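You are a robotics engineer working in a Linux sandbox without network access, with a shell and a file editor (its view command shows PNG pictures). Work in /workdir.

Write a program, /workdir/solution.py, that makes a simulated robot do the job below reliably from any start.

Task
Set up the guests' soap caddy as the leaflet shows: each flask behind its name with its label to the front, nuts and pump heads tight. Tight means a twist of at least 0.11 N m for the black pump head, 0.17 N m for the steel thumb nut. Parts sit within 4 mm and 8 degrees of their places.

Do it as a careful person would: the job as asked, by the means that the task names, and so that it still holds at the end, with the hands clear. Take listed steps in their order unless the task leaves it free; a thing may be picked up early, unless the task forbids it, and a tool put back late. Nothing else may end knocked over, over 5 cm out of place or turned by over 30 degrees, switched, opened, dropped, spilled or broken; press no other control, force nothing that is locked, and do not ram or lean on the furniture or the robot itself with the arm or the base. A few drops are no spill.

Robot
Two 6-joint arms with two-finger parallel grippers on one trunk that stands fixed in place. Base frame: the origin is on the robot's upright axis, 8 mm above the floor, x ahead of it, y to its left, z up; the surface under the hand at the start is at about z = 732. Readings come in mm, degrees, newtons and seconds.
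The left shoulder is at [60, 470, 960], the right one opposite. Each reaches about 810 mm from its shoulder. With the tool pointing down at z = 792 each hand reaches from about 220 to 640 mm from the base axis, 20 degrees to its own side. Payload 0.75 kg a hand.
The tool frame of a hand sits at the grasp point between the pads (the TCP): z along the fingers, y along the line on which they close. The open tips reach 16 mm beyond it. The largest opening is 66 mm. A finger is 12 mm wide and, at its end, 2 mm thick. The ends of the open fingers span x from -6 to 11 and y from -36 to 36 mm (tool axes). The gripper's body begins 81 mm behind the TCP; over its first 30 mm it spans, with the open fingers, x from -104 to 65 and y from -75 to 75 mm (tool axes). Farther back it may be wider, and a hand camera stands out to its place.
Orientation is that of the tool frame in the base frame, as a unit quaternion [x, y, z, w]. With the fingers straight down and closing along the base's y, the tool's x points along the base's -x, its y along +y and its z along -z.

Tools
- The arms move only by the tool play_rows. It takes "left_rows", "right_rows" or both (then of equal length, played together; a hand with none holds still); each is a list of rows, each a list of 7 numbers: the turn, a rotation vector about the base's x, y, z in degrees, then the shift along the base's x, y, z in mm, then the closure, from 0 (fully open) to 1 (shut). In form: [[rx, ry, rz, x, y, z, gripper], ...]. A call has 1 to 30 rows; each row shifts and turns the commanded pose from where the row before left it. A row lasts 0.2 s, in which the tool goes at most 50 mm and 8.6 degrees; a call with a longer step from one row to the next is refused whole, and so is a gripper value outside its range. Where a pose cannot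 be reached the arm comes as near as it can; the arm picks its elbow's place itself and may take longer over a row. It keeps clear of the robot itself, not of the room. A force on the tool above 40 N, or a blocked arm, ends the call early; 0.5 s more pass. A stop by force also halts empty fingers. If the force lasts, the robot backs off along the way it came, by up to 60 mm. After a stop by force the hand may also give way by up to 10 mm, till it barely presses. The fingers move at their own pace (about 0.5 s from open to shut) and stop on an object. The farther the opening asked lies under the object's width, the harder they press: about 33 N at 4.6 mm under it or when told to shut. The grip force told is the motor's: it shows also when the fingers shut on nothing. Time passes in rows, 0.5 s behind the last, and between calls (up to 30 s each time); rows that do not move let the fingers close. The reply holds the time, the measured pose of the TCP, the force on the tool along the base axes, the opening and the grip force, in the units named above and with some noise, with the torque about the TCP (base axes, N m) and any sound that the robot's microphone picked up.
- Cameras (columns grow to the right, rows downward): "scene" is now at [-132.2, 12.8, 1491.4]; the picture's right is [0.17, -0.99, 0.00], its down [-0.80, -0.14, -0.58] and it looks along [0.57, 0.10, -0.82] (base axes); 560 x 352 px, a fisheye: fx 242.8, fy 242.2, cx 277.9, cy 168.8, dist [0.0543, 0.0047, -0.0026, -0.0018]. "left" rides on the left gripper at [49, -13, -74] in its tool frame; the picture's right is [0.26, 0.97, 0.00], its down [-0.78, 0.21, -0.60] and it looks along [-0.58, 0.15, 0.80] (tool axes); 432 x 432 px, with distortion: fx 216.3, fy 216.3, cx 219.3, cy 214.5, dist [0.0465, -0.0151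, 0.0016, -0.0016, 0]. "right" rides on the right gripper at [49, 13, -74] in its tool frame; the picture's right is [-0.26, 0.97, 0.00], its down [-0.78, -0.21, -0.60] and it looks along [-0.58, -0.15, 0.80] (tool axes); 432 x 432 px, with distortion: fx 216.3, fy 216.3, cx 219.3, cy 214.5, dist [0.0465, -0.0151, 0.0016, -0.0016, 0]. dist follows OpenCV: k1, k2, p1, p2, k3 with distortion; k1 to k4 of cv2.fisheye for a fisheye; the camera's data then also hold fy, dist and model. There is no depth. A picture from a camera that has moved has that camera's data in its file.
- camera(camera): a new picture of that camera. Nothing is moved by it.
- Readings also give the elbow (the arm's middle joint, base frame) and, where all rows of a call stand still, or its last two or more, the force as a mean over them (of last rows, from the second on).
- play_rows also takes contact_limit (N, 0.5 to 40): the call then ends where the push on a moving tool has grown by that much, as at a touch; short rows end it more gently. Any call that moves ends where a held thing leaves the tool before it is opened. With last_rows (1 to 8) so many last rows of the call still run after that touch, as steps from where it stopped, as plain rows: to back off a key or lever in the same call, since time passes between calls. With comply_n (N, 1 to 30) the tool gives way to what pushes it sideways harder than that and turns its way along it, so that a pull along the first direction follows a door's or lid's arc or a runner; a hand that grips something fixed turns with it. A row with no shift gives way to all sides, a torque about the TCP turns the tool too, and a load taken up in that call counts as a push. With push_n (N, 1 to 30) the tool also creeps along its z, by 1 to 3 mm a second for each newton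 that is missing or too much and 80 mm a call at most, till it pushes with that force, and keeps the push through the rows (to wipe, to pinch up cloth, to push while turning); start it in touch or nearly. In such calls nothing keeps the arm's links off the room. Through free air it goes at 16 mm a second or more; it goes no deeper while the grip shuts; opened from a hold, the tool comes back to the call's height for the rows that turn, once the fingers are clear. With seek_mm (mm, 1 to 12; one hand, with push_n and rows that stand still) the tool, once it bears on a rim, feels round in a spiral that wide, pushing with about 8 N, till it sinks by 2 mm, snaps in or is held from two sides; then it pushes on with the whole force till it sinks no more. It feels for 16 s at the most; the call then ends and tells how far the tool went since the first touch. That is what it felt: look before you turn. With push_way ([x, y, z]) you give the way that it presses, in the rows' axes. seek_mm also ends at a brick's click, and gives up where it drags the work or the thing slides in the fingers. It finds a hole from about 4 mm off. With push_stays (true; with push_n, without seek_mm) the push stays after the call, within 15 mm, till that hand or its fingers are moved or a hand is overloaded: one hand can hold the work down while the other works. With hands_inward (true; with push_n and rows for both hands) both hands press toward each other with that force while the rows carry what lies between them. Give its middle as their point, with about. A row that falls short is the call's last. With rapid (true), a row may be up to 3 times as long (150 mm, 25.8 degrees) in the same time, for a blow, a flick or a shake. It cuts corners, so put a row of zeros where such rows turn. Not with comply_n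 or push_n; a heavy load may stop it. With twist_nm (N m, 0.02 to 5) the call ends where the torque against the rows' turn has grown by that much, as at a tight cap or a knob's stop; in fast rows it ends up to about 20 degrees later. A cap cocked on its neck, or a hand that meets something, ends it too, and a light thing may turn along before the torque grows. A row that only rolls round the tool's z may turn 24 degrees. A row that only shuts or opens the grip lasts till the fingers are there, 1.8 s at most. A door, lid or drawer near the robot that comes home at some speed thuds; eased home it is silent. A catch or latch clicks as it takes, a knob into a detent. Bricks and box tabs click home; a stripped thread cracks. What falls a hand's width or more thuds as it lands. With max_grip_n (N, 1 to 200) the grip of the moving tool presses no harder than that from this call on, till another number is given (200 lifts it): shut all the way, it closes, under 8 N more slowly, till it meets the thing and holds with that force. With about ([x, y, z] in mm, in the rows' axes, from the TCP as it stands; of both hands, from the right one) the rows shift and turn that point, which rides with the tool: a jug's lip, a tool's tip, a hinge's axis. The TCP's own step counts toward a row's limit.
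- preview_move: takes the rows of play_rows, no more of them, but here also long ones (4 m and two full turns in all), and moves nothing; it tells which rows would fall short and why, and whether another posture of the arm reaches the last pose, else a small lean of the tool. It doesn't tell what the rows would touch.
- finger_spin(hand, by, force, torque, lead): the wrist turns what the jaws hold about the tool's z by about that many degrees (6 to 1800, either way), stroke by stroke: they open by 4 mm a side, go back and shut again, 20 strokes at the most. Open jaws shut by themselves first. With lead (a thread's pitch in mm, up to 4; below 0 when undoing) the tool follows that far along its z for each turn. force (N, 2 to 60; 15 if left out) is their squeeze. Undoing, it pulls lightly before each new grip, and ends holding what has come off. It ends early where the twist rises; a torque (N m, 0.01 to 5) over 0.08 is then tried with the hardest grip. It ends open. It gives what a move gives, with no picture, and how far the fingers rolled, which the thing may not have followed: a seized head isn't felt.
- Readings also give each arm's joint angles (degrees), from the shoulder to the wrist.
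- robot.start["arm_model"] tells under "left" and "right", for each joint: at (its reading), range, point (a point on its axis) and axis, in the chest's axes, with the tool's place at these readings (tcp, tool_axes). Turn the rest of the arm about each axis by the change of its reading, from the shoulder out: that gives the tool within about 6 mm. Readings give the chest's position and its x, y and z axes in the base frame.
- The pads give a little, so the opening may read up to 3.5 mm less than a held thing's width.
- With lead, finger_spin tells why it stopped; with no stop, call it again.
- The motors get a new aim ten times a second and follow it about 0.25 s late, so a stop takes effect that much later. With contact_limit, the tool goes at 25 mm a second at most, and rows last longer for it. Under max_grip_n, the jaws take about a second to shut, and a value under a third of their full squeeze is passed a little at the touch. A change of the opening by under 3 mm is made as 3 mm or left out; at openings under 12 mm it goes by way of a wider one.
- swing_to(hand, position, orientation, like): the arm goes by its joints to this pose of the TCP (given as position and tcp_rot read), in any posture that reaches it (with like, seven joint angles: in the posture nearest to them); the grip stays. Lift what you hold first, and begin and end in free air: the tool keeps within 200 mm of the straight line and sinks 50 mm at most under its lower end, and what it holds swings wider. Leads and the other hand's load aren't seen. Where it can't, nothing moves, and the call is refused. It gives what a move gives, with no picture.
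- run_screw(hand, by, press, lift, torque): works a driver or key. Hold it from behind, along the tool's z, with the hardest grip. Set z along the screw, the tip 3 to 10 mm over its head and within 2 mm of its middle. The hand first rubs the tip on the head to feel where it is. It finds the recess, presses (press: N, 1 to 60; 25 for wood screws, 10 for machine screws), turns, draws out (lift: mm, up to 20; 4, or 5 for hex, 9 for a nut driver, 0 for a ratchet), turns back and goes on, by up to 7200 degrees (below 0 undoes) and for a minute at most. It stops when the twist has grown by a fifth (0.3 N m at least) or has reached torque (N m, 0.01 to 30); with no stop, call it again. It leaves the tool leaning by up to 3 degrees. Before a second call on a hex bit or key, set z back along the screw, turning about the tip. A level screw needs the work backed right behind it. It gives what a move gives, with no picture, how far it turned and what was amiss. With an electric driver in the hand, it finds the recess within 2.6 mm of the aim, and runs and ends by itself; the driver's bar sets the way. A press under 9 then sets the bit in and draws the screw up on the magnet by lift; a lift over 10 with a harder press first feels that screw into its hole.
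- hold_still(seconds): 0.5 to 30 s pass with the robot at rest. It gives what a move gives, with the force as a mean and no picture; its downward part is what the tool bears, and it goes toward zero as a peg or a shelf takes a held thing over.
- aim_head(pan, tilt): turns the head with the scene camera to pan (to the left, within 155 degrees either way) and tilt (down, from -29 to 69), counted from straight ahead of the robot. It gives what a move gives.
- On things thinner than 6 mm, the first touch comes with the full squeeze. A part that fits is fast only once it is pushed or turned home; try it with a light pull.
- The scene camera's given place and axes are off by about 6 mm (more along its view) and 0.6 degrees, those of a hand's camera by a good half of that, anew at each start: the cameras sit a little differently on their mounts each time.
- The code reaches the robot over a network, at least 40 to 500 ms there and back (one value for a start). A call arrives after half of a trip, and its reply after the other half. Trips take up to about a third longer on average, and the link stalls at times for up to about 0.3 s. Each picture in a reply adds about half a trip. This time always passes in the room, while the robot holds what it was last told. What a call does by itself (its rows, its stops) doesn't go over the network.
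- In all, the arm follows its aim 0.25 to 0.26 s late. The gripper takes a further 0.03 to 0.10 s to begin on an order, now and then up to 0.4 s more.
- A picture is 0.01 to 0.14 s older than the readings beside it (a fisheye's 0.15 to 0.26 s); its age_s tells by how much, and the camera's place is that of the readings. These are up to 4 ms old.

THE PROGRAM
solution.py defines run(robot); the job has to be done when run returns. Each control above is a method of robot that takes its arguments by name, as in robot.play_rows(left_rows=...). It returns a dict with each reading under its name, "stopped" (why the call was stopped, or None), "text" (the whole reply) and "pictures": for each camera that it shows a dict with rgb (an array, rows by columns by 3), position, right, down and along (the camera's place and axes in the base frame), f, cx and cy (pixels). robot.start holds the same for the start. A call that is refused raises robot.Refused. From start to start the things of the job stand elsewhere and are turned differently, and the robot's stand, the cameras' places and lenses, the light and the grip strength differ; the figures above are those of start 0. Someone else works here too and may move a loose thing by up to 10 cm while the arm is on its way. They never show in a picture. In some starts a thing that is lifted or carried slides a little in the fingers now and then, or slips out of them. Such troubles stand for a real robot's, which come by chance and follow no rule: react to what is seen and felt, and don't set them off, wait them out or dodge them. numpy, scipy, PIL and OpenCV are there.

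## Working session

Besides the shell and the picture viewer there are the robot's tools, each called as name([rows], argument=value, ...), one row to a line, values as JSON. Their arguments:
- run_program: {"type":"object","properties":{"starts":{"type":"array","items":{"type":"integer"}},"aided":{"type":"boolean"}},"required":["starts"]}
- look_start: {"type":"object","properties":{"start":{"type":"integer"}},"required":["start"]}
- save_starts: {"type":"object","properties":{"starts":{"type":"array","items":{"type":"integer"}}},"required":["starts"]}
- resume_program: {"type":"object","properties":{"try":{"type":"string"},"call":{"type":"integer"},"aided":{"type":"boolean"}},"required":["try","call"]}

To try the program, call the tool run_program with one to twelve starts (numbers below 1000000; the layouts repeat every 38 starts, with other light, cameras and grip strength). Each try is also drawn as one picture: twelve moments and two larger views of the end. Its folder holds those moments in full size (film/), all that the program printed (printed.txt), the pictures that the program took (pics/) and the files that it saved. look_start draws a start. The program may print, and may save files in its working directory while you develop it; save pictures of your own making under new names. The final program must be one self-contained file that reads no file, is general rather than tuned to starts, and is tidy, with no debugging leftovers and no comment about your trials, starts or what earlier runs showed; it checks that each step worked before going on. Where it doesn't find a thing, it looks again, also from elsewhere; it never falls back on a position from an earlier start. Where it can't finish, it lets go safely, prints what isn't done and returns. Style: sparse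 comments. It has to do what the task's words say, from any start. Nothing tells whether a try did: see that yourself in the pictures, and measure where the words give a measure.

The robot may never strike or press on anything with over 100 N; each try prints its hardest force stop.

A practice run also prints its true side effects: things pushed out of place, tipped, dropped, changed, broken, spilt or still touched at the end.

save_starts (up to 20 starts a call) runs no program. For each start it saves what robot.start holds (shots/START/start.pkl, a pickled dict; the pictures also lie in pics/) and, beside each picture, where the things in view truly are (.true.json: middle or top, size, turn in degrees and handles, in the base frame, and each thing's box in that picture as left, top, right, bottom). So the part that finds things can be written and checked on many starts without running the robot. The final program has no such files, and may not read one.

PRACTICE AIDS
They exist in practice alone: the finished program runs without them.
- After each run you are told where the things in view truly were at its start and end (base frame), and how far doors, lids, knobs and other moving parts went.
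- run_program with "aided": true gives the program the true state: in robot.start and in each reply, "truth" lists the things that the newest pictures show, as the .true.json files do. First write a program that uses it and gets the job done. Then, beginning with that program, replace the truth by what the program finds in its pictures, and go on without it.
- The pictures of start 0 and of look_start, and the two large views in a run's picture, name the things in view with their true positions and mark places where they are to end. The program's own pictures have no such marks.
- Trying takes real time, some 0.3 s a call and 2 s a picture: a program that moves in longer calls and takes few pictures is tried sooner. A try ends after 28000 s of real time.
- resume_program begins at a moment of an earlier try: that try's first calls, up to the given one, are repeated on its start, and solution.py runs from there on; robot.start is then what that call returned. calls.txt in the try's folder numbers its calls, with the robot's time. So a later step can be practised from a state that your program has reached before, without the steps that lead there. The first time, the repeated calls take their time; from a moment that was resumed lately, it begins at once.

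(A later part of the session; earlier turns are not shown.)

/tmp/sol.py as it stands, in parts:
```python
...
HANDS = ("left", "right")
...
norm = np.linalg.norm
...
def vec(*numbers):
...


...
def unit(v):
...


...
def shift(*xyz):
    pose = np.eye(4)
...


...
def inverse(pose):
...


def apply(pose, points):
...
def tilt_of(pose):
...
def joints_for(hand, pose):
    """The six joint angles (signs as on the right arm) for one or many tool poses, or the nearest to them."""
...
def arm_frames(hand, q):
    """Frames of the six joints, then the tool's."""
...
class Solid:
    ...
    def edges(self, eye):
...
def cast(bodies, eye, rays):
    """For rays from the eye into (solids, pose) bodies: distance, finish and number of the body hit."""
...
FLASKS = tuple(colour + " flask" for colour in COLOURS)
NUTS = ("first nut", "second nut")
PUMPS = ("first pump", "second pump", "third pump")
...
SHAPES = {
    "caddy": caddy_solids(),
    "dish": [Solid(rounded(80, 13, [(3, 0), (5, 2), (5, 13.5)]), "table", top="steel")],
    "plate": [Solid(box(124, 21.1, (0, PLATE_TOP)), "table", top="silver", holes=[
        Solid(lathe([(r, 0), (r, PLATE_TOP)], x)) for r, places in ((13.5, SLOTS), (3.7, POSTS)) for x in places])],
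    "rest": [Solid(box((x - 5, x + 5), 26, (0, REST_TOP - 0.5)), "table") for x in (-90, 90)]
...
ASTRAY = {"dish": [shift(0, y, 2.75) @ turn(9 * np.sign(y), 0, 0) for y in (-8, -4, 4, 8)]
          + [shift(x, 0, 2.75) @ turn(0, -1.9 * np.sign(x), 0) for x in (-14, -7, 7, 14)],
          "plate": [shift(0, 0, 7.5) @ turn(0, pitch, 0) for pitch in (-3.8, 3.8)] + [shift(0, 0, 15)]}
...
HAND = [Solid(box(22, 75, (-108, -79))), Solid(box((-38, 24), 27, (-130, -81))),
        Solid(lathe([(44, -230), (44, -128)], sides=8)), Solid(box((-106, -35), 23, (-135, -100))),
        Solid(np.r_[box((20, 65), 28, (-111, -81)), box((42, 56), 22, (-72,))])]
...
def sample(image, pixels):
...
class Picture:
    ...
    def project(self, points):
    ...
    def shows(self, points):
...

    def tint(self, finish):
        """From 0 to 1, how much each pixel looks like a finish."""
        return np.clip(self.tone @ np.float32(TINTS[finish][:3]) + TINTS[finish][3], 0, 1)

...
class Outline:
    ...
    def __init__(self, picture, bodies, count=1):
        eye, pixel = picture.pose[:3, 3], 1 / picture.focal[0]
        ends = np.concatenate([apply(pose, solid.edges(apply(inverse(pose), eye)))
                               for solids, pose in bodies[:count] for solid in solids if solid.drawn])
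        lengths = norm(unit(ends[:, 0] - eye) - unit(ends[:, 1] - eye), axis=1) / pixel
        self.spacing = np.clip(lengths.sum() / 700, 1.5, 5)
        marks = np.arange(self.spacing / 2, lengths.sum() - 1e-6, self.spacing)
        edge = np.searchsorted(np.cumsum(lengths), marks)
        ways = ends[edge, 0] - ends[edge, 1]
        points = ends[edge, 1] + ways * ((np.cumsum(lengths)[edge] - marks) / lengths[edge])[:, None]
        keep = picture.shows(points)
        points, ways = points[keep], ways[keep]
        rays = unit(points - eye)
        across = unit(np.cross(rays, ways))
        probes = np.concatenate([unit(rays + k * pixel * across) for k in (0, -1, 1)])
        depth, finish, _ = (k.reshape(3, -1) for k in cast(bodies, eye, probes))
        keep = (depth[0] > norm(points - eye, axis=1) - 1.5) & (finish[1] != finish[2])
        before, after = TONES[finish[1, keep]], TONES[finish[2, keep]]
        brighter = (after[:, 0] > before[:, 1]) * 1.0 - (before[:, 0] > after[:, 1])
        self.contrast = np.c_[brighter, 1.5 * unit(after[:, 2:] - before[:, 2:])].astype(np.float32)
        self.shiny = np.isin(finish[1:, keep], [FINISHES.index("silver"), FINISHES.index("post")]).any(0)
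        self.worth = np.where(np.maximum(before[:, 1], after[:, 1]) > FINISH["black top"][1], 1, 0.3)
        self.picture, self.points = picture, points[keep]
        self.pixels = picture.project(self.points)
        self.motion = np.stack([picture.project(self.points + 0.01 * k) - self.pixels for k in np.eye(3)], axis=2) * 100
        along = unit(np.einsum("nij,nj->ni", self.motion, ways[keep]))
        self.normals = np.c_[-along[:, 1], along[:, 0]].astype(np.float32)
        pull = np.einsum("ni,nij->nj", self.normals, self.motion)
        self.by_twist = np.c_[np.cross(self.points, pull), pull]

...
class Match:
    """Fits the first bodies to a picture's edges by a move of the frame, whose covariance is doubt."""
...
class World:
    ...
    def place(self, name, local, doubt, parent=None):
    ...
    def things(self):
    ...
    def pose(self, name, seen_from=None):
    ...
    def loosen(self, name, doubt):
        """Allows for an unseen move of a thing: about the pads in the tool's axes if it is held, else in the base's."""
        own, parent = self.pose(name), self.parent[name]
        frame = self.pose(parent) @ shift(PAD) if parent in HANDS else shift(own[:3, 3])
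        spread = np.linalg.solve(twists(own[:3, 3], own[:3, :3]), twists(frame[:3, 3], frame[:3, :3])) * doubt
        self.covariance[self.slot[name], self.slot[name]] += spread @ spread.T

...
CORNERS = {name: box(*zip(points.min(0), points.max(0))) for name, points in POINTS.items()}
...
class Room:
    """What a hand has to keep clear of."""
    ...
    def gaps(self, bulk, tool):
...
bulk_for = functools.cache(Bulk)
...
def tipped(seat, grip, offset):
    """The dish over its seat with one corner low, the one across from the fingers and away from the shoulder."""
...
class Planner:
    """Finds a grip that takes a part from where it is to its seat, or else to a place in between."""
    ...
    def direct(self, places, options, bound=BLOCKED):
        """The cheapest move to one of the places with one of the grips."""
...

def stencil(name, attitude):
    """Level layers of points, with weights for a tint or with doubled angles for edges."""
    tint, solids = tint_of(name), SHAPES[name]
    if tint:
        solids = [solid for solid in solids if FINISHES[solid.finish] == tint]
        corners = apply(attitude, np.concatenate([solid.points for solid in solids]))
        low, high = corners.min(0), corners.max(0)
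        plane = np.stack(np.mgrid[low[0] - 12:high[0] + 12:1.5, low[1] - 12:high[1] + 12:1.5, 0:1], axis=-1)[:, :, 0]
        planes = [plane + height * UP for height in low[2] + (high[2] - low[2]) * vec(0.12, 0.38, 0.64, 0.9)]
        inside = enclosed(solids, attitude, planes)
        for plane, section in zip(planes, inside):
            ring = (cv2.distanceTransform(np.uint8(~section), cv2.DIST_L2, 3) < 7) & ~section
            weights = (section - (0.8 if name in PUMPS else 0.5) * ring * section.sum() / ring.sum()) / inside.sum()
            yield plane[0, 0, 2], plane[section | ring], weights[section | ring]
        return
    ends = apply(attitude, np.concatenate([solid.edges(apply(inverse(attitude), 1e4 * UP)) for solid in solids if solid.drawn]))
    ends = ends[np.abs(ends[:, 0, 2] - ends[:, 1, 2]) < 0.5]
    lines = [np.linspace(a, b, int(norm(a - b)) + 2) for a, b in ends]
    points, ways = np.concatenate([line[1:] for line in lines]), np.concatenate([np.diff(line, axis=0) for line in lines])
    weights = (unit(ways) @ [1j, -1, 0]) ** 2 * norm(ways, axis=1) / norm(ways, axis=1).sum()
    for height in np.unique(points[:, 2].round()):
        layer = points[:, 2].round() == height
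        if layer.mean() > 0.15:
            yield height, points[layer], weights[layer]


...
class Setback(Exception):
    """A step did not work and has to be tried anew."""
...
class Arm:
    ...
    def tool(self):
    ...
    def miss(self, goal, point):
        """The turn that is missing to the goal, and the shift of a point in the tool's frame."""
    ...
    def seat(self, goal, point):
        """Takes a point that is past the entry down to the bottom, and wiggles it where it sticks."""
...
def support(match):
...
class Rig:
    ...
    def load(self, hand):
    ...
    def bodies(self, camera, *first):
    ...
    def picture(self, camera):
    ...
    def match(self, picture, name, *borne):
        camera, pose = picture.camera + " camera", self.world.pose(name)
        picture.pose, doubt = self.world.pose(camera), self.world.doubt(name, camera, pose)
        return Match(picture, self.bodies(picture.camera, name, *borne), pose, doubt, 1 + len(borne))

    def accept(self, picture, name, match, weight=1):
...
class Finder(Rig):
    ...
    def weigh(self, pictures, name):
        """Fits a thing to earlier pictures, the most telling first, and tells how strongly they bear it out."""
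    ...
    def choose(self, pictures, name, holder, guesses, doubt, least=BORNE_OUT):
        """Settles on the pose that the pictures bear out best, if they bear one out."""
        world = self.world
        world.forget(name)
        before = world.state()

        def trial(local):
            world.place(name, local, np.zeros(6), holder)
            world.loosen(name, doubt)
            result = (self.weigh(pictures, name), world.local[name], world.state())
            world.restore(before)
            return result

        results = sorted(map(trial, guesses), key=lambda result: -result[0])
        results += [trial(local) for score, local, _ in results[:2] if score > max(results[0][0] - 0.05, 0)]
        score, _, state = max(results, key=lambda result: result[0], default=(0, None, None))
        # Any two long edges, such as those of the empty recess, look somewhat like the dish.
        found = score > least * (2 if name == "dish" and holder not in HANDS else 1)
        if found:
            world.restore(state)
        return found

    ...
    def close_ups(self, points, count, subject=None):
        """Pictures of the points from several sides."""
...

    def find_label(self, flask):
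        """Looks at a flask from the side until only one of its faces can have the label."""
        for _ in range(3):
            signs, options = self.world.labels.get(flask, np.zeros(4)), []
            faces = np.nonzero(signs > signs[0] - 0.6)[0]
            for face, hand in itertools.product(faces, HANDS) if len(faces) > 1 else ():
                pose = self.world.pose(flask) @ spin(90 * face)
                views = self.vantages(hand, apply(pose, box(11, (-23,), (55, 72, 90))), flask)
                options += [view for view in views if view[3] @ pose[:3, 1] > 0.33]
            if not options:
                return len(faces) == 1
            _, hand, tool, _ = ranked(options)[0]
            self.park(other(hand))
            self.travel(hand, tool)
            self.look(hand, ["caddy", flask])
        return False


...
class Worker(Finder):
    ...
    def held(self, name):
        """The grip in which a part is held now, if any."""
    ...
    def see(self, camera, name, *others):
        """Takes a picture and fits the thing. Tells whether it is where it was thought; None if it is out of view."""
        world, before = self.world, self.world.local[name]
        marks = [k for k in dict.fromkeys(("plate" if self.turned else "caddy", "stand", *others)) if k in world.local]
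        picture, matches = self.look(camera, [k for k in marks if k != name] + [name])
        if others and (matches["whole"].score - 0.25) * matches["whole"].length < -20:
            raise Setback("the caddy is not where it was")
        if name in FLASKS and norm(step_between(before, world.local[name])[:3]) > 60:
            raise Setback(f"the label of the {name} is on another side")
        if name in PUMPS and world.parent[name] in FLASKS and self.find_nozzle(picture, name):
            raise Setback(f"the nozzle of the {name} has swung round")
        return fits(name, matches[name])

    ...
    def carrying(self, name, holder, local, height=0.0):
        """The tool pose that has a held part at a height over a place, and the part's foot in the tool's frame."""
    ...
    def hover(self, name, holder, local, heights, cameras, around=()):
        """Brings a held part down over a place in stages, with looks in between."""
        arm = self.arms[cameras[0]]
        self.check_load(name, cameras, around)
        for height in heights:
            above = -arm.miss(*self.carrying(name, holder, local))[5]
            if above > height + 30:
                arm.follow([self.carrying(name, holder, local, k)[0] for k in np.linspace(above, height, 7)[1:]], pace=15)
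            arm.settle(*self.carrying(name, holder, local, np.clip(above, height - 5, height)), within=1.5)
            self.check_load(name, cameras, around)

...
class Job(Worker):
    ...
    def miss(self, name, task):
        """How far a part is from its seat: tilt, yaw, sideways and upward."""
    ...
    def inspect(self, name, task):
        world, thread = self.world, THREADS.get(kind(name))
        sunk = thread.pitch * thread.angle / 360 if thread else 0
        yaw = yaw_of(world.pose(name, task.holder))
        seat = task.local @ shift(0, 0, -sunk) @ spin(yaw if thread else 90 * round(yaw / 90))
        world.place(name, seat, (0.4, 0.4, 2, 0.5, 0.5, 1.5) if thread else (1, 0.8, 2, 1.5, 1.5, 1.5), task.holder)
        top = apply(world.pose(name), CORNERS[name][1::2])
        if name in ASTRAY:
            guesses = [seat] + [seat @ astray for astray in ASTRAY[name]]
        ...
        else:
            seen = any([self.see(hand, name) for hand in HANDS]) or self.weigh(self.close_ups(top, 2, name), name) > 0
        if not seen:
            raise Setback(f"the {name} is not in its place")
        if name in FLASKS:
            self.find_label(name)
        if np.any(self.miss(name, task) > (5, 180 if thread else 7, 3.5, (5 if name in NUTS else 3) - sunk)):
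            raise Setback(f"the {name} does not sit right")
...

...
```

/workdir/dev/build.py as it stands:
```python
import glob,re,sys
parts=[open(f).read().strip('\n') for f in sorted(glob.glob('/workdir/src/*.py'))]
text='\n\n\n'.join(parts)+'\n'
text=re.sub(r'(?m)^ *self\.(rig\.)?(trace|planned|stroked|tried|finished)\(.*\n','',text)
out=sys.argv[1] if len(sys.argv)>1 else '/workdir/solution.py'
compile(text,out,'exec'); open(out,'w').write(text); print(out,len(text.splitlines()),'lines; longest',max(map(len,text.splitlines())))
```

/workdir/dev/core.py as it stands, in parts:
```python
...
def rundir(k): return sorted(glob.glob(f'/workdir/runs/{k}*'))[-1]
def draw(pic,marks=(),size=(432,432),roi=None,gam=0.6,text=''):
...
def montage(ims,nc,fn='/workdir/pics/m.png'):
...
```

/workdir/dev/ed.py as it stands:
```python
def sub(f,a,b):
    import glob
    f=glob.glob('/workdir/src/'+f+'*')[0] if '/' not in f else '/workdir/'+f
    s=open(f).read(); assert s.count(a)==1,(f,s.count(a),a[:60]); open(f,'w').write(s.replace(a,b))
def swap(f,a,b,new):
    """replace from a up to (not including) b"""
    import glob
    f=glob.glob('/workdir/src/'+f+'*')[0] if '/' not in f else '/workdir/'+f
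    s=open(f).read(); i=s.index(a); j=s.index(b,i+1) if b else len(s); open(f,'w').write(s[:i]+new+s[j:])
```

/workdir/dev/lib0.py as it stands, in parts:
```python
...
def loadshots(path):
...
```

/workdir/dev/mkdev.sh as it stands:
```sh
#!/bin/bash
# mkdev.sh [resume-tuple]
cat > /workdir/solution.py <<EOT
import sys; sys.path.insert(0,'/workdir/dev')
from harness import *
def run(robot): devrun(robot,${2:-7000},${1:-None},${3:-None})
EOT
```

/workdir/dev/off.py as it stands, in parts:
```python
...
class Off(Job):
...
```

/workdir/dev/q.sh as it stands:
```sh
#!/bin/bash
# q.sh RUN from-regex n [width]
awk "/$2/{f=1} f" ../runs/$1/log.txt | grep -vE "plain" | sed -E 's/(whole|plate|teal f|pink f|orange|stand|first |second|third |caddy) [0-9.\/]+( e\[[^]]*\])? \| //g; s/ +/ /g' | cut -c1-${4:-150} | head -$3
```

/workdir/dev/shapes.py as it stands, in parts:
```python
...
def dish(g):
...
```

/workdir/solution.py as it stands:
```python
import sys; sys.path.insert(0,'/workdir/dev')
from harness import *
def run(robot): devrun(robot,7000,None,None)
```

```bash
cd /workdir/dev; ./q.sh 064_start418 '#27 ' 26 | grep -v step; ./q.sh 064_start412 'CHECKPOINT 109' 12 | grep -v step;  python3 - <<'E'
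import pickle,numpy as np
f=open('/workdir/runs/064_start412/calls.pkl','rb')
while True:
    c=pickle.load(f)
    if c[0] in (68,69): print(c[0],np.round(c[2]['left_rows'],1).tolist(),c[3]['stopped'])
    if c[0]>=69: break
E
grep -hE "left dish \[" ../runs/06[2-4]*/log.txt | cut -c1-80 | sed 's/ \+/ /g' | paste - - -
```

```text
#27 [84] left dish 0.58/314/2.4 e[ 0.5 -1.1 -2.7 -3.8]
 [94] lowered dish [-10.1 2.6 -0.1 -2.7 -5.9 2.9] [-3.2, -2.9, 7.1] 2.3
 [95] down dish [-10.4 3.1 -0.7 -0.3 -3. 0.5] [-2.8, -3.4, 10.7] 2.0
 [96] down dish [-9.8 3.3 -0. 0.2 0.6 1.4] [3.4, -3.2, -4.0] 2.0
#28 [104] right stand 0.00/0/0.0 e[179.8 -1.1 -2.3 -3.1]
#29 [107] right stand 0.00/0/0.0 e[179.8 -1. -2.3 -2.9]
#30 [111] left stand 0.72/159/0.2 e[179.8 -1.1 -2.2 -2.8]
 choose dish caddy [0.19, 0.19, 0.26, 0.21, 0.27, 0.1, 0.16, 0.15, 0.08, 0.3, 0.27] True [ 508.2 -108.5 752.6] e[ 0.6 -5.8 0.5 -3.4]
 [111] left dish [12.5 -0.1 1. 1.1 4.8 1. ]
Setback at the drip dish: the dish does not sit right
** CHECKPOINT 111 t 243.3 cpu 61 recover
** CHECKPOINT 137 t 296.0 cpu 65 recovered
== [137] dish right lean 10 w1.5 to caddy cost 5.7 [ 0. -31.1 10. ] 0 True
#42 [140] right dish 0.56/542/4.7 e[ 0.2 -2.6 0.2 -3.7]
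#43 [142] right dish 0.54/440/0.9 e[ 0.2 -2.5 0.7 -3.9]
#44 [144] right dish 0.46/590/1.5 e[ 0.2 -1.9 1.4 -3.6]
** CHECKPOINT 109 t 234.2 cpu 76 recovered
== [109] dish left lean 0 w1.5 to caddy cost 0.0 [ 0. -31.1 10. ] 0 True
#35 [112] left dish 0.65/537/2.4 e[-179.9 -1.6 -2.4 0.2]
#36 [115] left dish 0.66/554/1.8 e[-179.9 -1.5 -2.6 -0.2]
#37 [118] left dish 0.48/608/1.2 e[179.6 -1.6 -2.4 -0.4]
#38 [126] left dish 0.75/268/3.7 e[179.4 -2.5 -4.4 -0.4]
#39 [130] left dish 0.73/274/1.4 e[179.3 -2.8 -3.3 0.2]
#40 [131] right dish 0.57/348/1.5 e[-179.2 -2.3 -1.2 0.3]
#41 [134] left dish 0.83/236/1.5 e[179. -2.9 -1.4 -1.2]
#42 [135] right dish 0.50/346/3.9 e[179. -2.9 -1.3 -0.6]
#43 [136] left dish 0.83/189/0.6 e[179. -3. -1.2 -0.8]
#44 [137] right dish 0.51/352/2.5 e[-179. -3.1 -1.2 -0.4]
68 [[-0.2, 0.2, 0.0, 2.4, -4.7, 0.6, 1.0], [0.0, 0.0, 0.0, 0.0, 0.0, 0.0, 1.0], [0.0, 0.0, 0.0, 0.0, 0.0, 0.0, 1.0]] None
69 [[-0.1, -0.2, 0.0, -0.4, -0.6, 3.0, 1.0], [-0.1, -0.2, 0.0, -0.4, -0.6, 3.0, 1.0], [-0.1, -0.2, 0.0, -0.4, -0.6, 3.0, 1.0]] stopped in row 2 (left hand): the force on the tool passed its limit at 40 N (the readings are from after the stop); the commanded pose is now the measured one
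 [72] left dish [ 3.9 0.2 -0.2 -2.2 -3.2 -6.9]	 [153] left dish [-3.6 0.5 -0.1 0.3 0. -0.4]	 [75] left dish [ 2.1 -1.2 -178.9 2.1 0.3 2.7]
 [103] left dish [ 1.6 -0.4 -0. -0.9 1.2 -1.6]	 [73] left dish [ 2.9 -0. 0.4 1.1 0.1 -2.5]	 [77] left dish [ 0.8 -0.1 0.4 1.6 0.7 0.5]
 [138] left dish [ 0.7 -0.3 -0.6 -1. 1.9 -0. ]	 [76] left dish [ -0.3 2.2 -179.5 0.6 1.6 -1.4]	 [79] left dish [ 1.2 0.1 -0. 0.3 1.4 0.1]
 [105] left dish [ -0.1 -0.9 179.6 0.1 -3.5 1. ]	 [74] left dish [ 0.9 0.4 0. 1.5 0.1 -1.3]	 [77] left dish [ 0.1 4.4 179.6 2.1 0.2 0.9]
 [75] left dish [ 3.7 -1.5 0.8 -0.1 0.7 0.4]	 [88] left dish [ 1. -0.2 -0.3 1. 1.4 -0.2]	 [84] left dish [ 0.6 -0.5 -0.6 3.8 -0.5 2.2]
 [120] left dish [ 0.6 0.1 0.1 1.5 -0.2 0.2]	 [147] left dish [ 0.5 -0. 0. -0.6 -0.2 1.3]	 [88] left dish [1. 0.1 0.5 1.1 0.5 0.1]
 [85] left dish [ 0.8 -0.1 0. 0.2 0.6 -0. ]	 [192] left dish [ 0. -1.9 179.9 1.2 0.2 -0. ]	 [85] left dish [ 0.9 -0. -0. 0.7 0.3 0.1]
 [126] left dish [ -1.1 -2.1 180. 2.1 -0.8 1.4]	 [120] left dish [ -0.3 0.9 -179.9 -0.6 1. -0. ]	 [117] left dish [ -0.9 0.7 -179.5 0.9 1.4 -0.5]
 [83] left dish [ 1.5 1.9 -0.2 -3.5 0.3 2.8]	 [168] left dish [0.9 0.1 0.5 1.2 0.5 0. ]	 [85] left dish [ 1.6 0.1 0.1 1.6 0.7 -0.1]
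 [111] left dish [12.5 -0.1 1. 1.1 4.8 1. ]	 [196] left dish [-0.2 0.2 0.1 1.2 0.7 0. ]	 [117] left dish [ 0.3 0.5 -0.1 -2.5 0.4 1.3]
 [137] left dish [ 1.6 0. -0.7 2.2 0.2 1.7]	 [164] left dish [ -0.5 -2.5 179.7 1.6 0.6 -0.1]	 [146] left dish [ -0.1 1.1 -179.7 -0.1 0.6 0.1]
 [82] left dish [-0.2 0.7 1.1 0.5 -0.5 0.6]	 [85] left dish [ -1.3 -0.2 -179.2 1.7 2.9 -0.1]	 [85] left dish [ -0.2 0.2 179.7 1. 0.4 -0.5]
```

```bash
cd /workdir/dev; cat > t20.py <<'E'
from off import *
j=Off('064_start426',64); w=j.world; r=Room(w,['dish']); t=w.pose('left')
print(r.gaps(bulk_for(2),t)); g=j.held('dish'); pl=Planner(w,'dish',g); print(pl.direct([Move(0,None,'caddy',STEPS[0][0].local,True)],pl.first).cost, pl.leeway)
print(apply(inverse(t)@w.pose('caddy'),[(-112,ROW,146),(-112,ROW,131),(-112,ROW,60)]), tilt_of(t@DOWNWARD))
g0=j.grips['left']; seat=w.pose('caddy')@STEPS[0][0].local; print(r.gaps(bulk_for(17),seat@tipped(seat,g0,3)@g0.tool),g0.tool[:3,3])
for k in w.things():
    r=Room(w,[a for a in w.things() if a!=k]); print(k,r.gaps(bulk_for(2),t)[:5])
F=arm_frames('left',joints_for('left',t)); print([f[:3,3] for f in F])
E
python3 t20.py
```

```text
[ 8.6 11.3 -7.5 36.5 14.6 13.3 19.5 40.  13.3 13.5 12.7]
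1000.0 4
[[   2.3   39.1 -152.7]
 [  12.5   42.3 -142.1]
 [  60.5   57.5  -92.2]] 45.2500245500654
[21.  18.8  9.7 40.  20.5  7.7 14.9 40.  11.4  8.3  9.9] [ -2.2 -17.3  22.9]
caddy [ 8.6 11.3 -7.5 36.5 14.6]
dish [31.8 32.9 40.  40.  19.6]
plate [40. 40. 40. 40. 40.]
rest [40. 40. 40. 40. 40.]
stand [40. 40. 40. 40. 40.]
leaflet [40. 40. 40. 40. 40.]
teal flask [40. 40. 40. 40. 40.]
pink flask [40. 40. 40. 40. 40.]
orange flask [40. 40. 40. 40. 40.]
first nut [40. 40. 40. 40. 40.]
second nut [40. 40. 40. 40. 40.]
first pump [40. 40. 40. 40. 40.]
second pump [40. 40. 40. 40. 40.]
third pump [40. 40. 40. 40. 40.]
[array([ 60., 470., 960.]), array([ 60., 470., 960.]), array([ 270.8,  267.5, 1050.2]), array([470. ,  76. , 933.4]), array([470. ,  76. , 933.4]), array([470. ,  76. , 933.4]), array([428. , -59.5, 792.8])]
```

```bash
cd /workdir/dev; cat > e10.py <<'E'
from ed import *
sub('70','''        for height in heights:
            above = ''','''        for height in heights:
            if Room(self.world, [name]).gaps(bulk_for(0), self.carrying(name, holder, local)[0])[:len(HAND)].min() < -1:
                raise Setback(f"the {name} has slid too far in the fingers")
            above = ''')
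sub('70','''        if name in PUMPS and world.parent[name] in FLASKS and''','''        if name in ASTRAY and world.parent[name] in ("table", "rest") and self.find_ends(picture, name, matches[name]):
            raise Setback(f"the {name} has been moved along its length")
        if name in PUMPS and world.parent[name] in FLASKS and''')
sub('60','''    def find_label(self, flask):''','''    def find_ends(self, picture, name, match):
        """Corrects the place of a long part if it is plainly elsewhere along its length. Tells whether it was."""
        others, doubt = self.bodies(picture.camera, name)[1:], np.diag(vec(0.3, 0.3, 1.5, 8, 3, 0.5) ** 2)
        poses = [self.world.pose(name) @ shift(x, 0, 0) for x in range(-100, 101, 20) if match.score < 0.7]
        best = max([match] + [Match(picture, [(SHAPES[name], k)] + others, k, doubt) for k in poses], key=support)
        if support(best) < support(match) + 2.5 or best.score < match.score + 0.1:
            return False
        self.world.local[name] = self.world.local[name] @ inverse(self.world.pose(name)) @ best.pose
        return True

    def find_label(self, flask):''')
sub('50','''        return Match(picture, self.bodies(picture.camera, name, *borne), pose, doubt, 1 + len(borne))
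''','''        bodies = self.bodies(picture.camera, name, *borne)
        match = Match(picture, bodies, pose, doubt, 1 + len(borne))
        if name == "dish" and self.world.parent[name] == "caddy":
            match.score *= gleam(picture, bodies[1:], match.pose)
        return match
''')
sub('48','''def stencil(''','''def gleam(picture, others, pose):
    """From 0 to 1, how sure it is that the dish is there and not just its dark recess, which has the same edges."""
    points = apply(pose, np.stack(np.meshgrid(np.linspace(-75, 75, 16), np.linspace(-16, 16, 5), 13), axis=-1).reshape(-1, 3))
    seen = picture.sees(points, others)
    return np.clip(5 * sample(picture.tone, picture.project(points))[seen, 0].mean() - 0.5, 0, 1) if seen.sum() > 8 else 1


def stencil(''')
sub('48','''        rays = unit(points - eye)
        facing = np.mean(rays @ pose[:3, 1])
        seen = picture.shows(points) & (cast(bodies, eye, rays)[0] > norm(points - eye, axis=1) - 3)
''','''        facing, seen = np.mean(unit(points - eye) @ pose[:3, 1]), picture.sees(points, bodies)
''')
sub('30','''    def tint(self, finish):''','''    def sees(self, points, bodies):
        eye = self.pose[:3, 3]
        return self.shows(points) & (cast(bodies, eye, unit(points - eye))[0] > norm(points - eye, axis=1) - 3)

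    def tint(self, finish):''')
sub('60','''        # Any two long edges, such as those of the empty recess, look somewhat like the dish.''','''        # Any two long edges look somewhat like the dish.''')
sub('40','''        self.covariance[self.slot[name], self.slot[name]] += spread @ spread.T''','''        roll = vec(0, 0, 2.5 * (name in PUMPS and parent in HANDS), 0, 0, 0)
        self.covariance[self.slot[name], self.slot[name]] += spread @ spread.T + np.diag(roll ** 2)''')
swap('80','''        world.place(name, seat, (0.4, 0.4, 2,''','''        if not seen:''','''        doubt = (0.4, 0.4, 2, 0.5, 0.5, 1.5) if thread else (1, 0.8, 2, 1.5, 1.5, 1.5)
        limits = (5, 180 if thread else 7, 3.5, (5 if name in NUTS else 3) - sunk)
        world.place(name, seat, doubt, task.holder)
        top = apply(world.pose(name), CORNERS[name][1::2])
        if name in ASTRAY:
            guesses = [seat] + [seat @ astray for astray in ASTRAY[name]]
            seen = self.choose(self.close_ups(top, 3, name), name, task.holder, guesses, (0.4, 0.4, 0.6, 1.2, 1.2, 0.4))
        elif not (seen := any([self.see(hand, name) for hand in HANDS]) and np.all(self.miss(name, task) <= limits)):
            world.loosen(name, doubt)
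            seen = self.weigh(self.close_ups(top, 3, name), name) > 0
''')
sub('80','''        if np.any(self.miss(name, task) > (5, 180 if thread else 7, 3.5, (5 if name in NUTS else 3) - sunk)):''','''        if np.any(self.miss(name, task) > limits):''')
E
python3 e10.py; python3 build.py /tmp/sol.py; . ./ff.sh; cat ff.sh; for r in 418 420; do awk '/DROP .* pump/{f=1} f' ../runs/064_start$r/log.txt | grep -E "DROP|Setback|^==|choose .* table" | sed -E 's/\[[-0-9., ]{60,}\]/[..]/; s/ +/ /g' | cut -c1-150 | head -12; python3 t10.py 064_start$r | grep pump | cut -c1-200; done
```

```text
/tmp/sol.py 2222 lines; longest 137
f () 
{ 
    ./p.sh $1 "==|DROP|Setb|choose.*$2|done" 330 | sed -n "/DROP.*$2/,\$p" | python3 -c "
import sys,re
for l in sys.stdin:
    m=re.search(r'\[([-\d., ]+)\] (True|False)',l)
    if m and 'choose' in l:
        v=eval('['+m[1]+']')
        if 'table' not in l and max(v)<0.05: continue
        l=l.replace('['+m[1]+']',f'best {max(v)}@{v.index(max(v))}/{len(v)}')
    print(l.rstrip().replace('Setback at the ','S ').replace('CHECKPOINT ','')[:110])" | head -$3
}
!! DROP third pump from 253
Setback at the pump head on the orange flask: injected drop
 choose third pump table [..] False
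== [974] second pump right lean -20 w31.5 to orange flask cost 1.7 [ 0. 0. 134.] 3 True
== [1108] first pump right lean 20 w31.5 to pink flask cost 0.3 [ 0. 0. 134.] 3 True
 choose third pump table [..] False
Setback at the pump head on the teal flask: the pump or its place is not to be seen
 choose third pump table [..] False
 choose third pump table [..] False
Setback at the pump head on the teal flask: the pump or its place is not to be seen
 choose third pump table [..] False
 choose third pump table [..] False
418 third pump from 253 # 220 {(483, -205, 764, 99): 11, (417, -405, 833, 0): 11, (392, -461, 833, 0): 11}
!! DROP third pump from 267
Setback at the pump head on the teal flask: injected drop
 choose third pump table [..] True [502. 36.6 754.4] e[-58.4 31.6 4.1 -35.6]
 choose third pump table [0.24, 0.21, 0.21, 0.22, 0.27, 0.23, 0.24, 0.27, 0.26, 0.27] True [502.2 36.6 755.2] e[-84.7 31.8 4.1 -34.8]
== [789] second pump right lean 45 w31.5 to orange flask cost 3.8 [ 0. 0. 134.] 60 False
== [833] second pump left lean 20 w31.5 to teal flask cost 0.3 [ 0. 0. 134.] 3 True
== [935] first pump right lean 52 w31.5 to orange flask cost 4.0 [ 0. 0. 134.] 20 False
== [978] first pump left lean 20 w31.5 to pink flask cost 0.3 [ 0. 0. 134.] 3 True
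 choose third pump table [..] True [501.7 37.3 754.6] e[-59.1 31.6 5.1 -35.4]
 choose third pump table [0.15, 0.11, 0.13, 0.14, 0.2, 0.14, 0.17, 0.15, 0.2, 0.18] True [501.8 37.4 754.7] e[ 77.2 31.7 5.1 -35.3]
Setback at the pump head on the orange flask: no grip takes the third pump to its place
 choose third pump table [..] True [501.8 38. 754.9] e[-45.4 31.7 5.7 -35.1]
420 third pump from 267 # 182 {(465, 37, 765, 99): 11, (582, -96, 830, 0): 11, (569, -157, 830, 0): 11}
```

```bash
cd /workdir/dev; python3 - <<'E'
from core import *
ims=[]
for run,a in (('064_start418',220),('064_start420',182)):
    S=loadshots(rundir(run)+'/shots.pkl')[a:a+11]; c=vec(*{'8':(483,-205,764),'0':(465,37,765)}[run[-1]]); k=0
    for s in S:
        p=Picture(s['hand'],s['pic'],None); p.pose=s['pose']; p.free=np.unpackbits(s['free'])[:p.free.size].reshape(p.free.shape).astype(np.float32)
        if p.shows(c[None])[0] and k<4: ims.append(draw(p,[],(280,280),p.project(c+box(90,90,(0,))))); k+=1
    ims+=[ims[0]*0]*(4-k)
montage(ims,4)
E
```

```text
(no output)
```

View /workdir/pics/m.png

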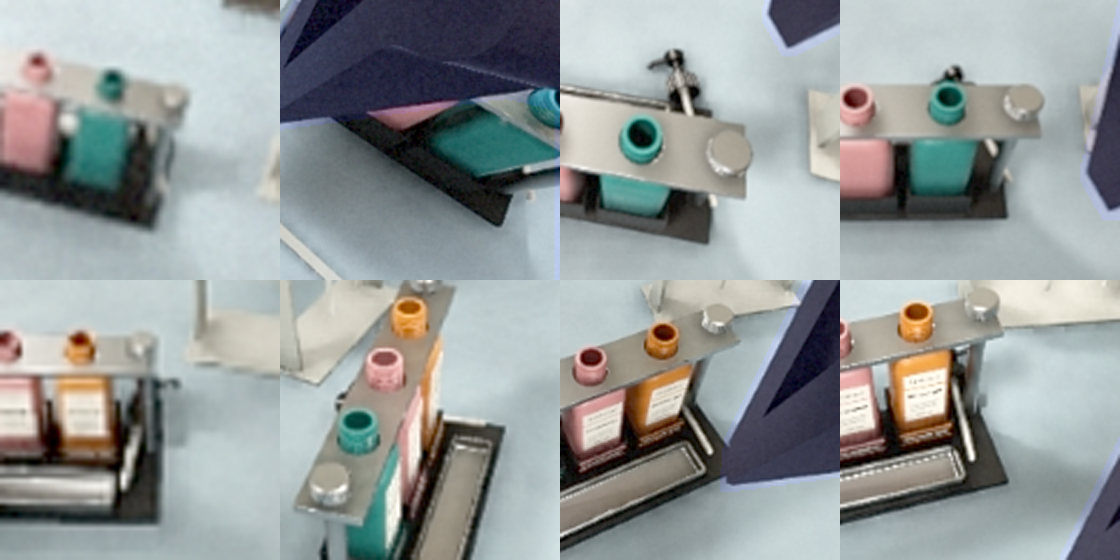

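```bash
cd /workdir/dev; echo "{}" > drops.txt; ./mkdev.sh; rm -rf ../src_064; cp -r ../src ../src_065; df -h /workdir | tail -1
```

```text
/dev/vda        252G   18G   64G  22% /
```

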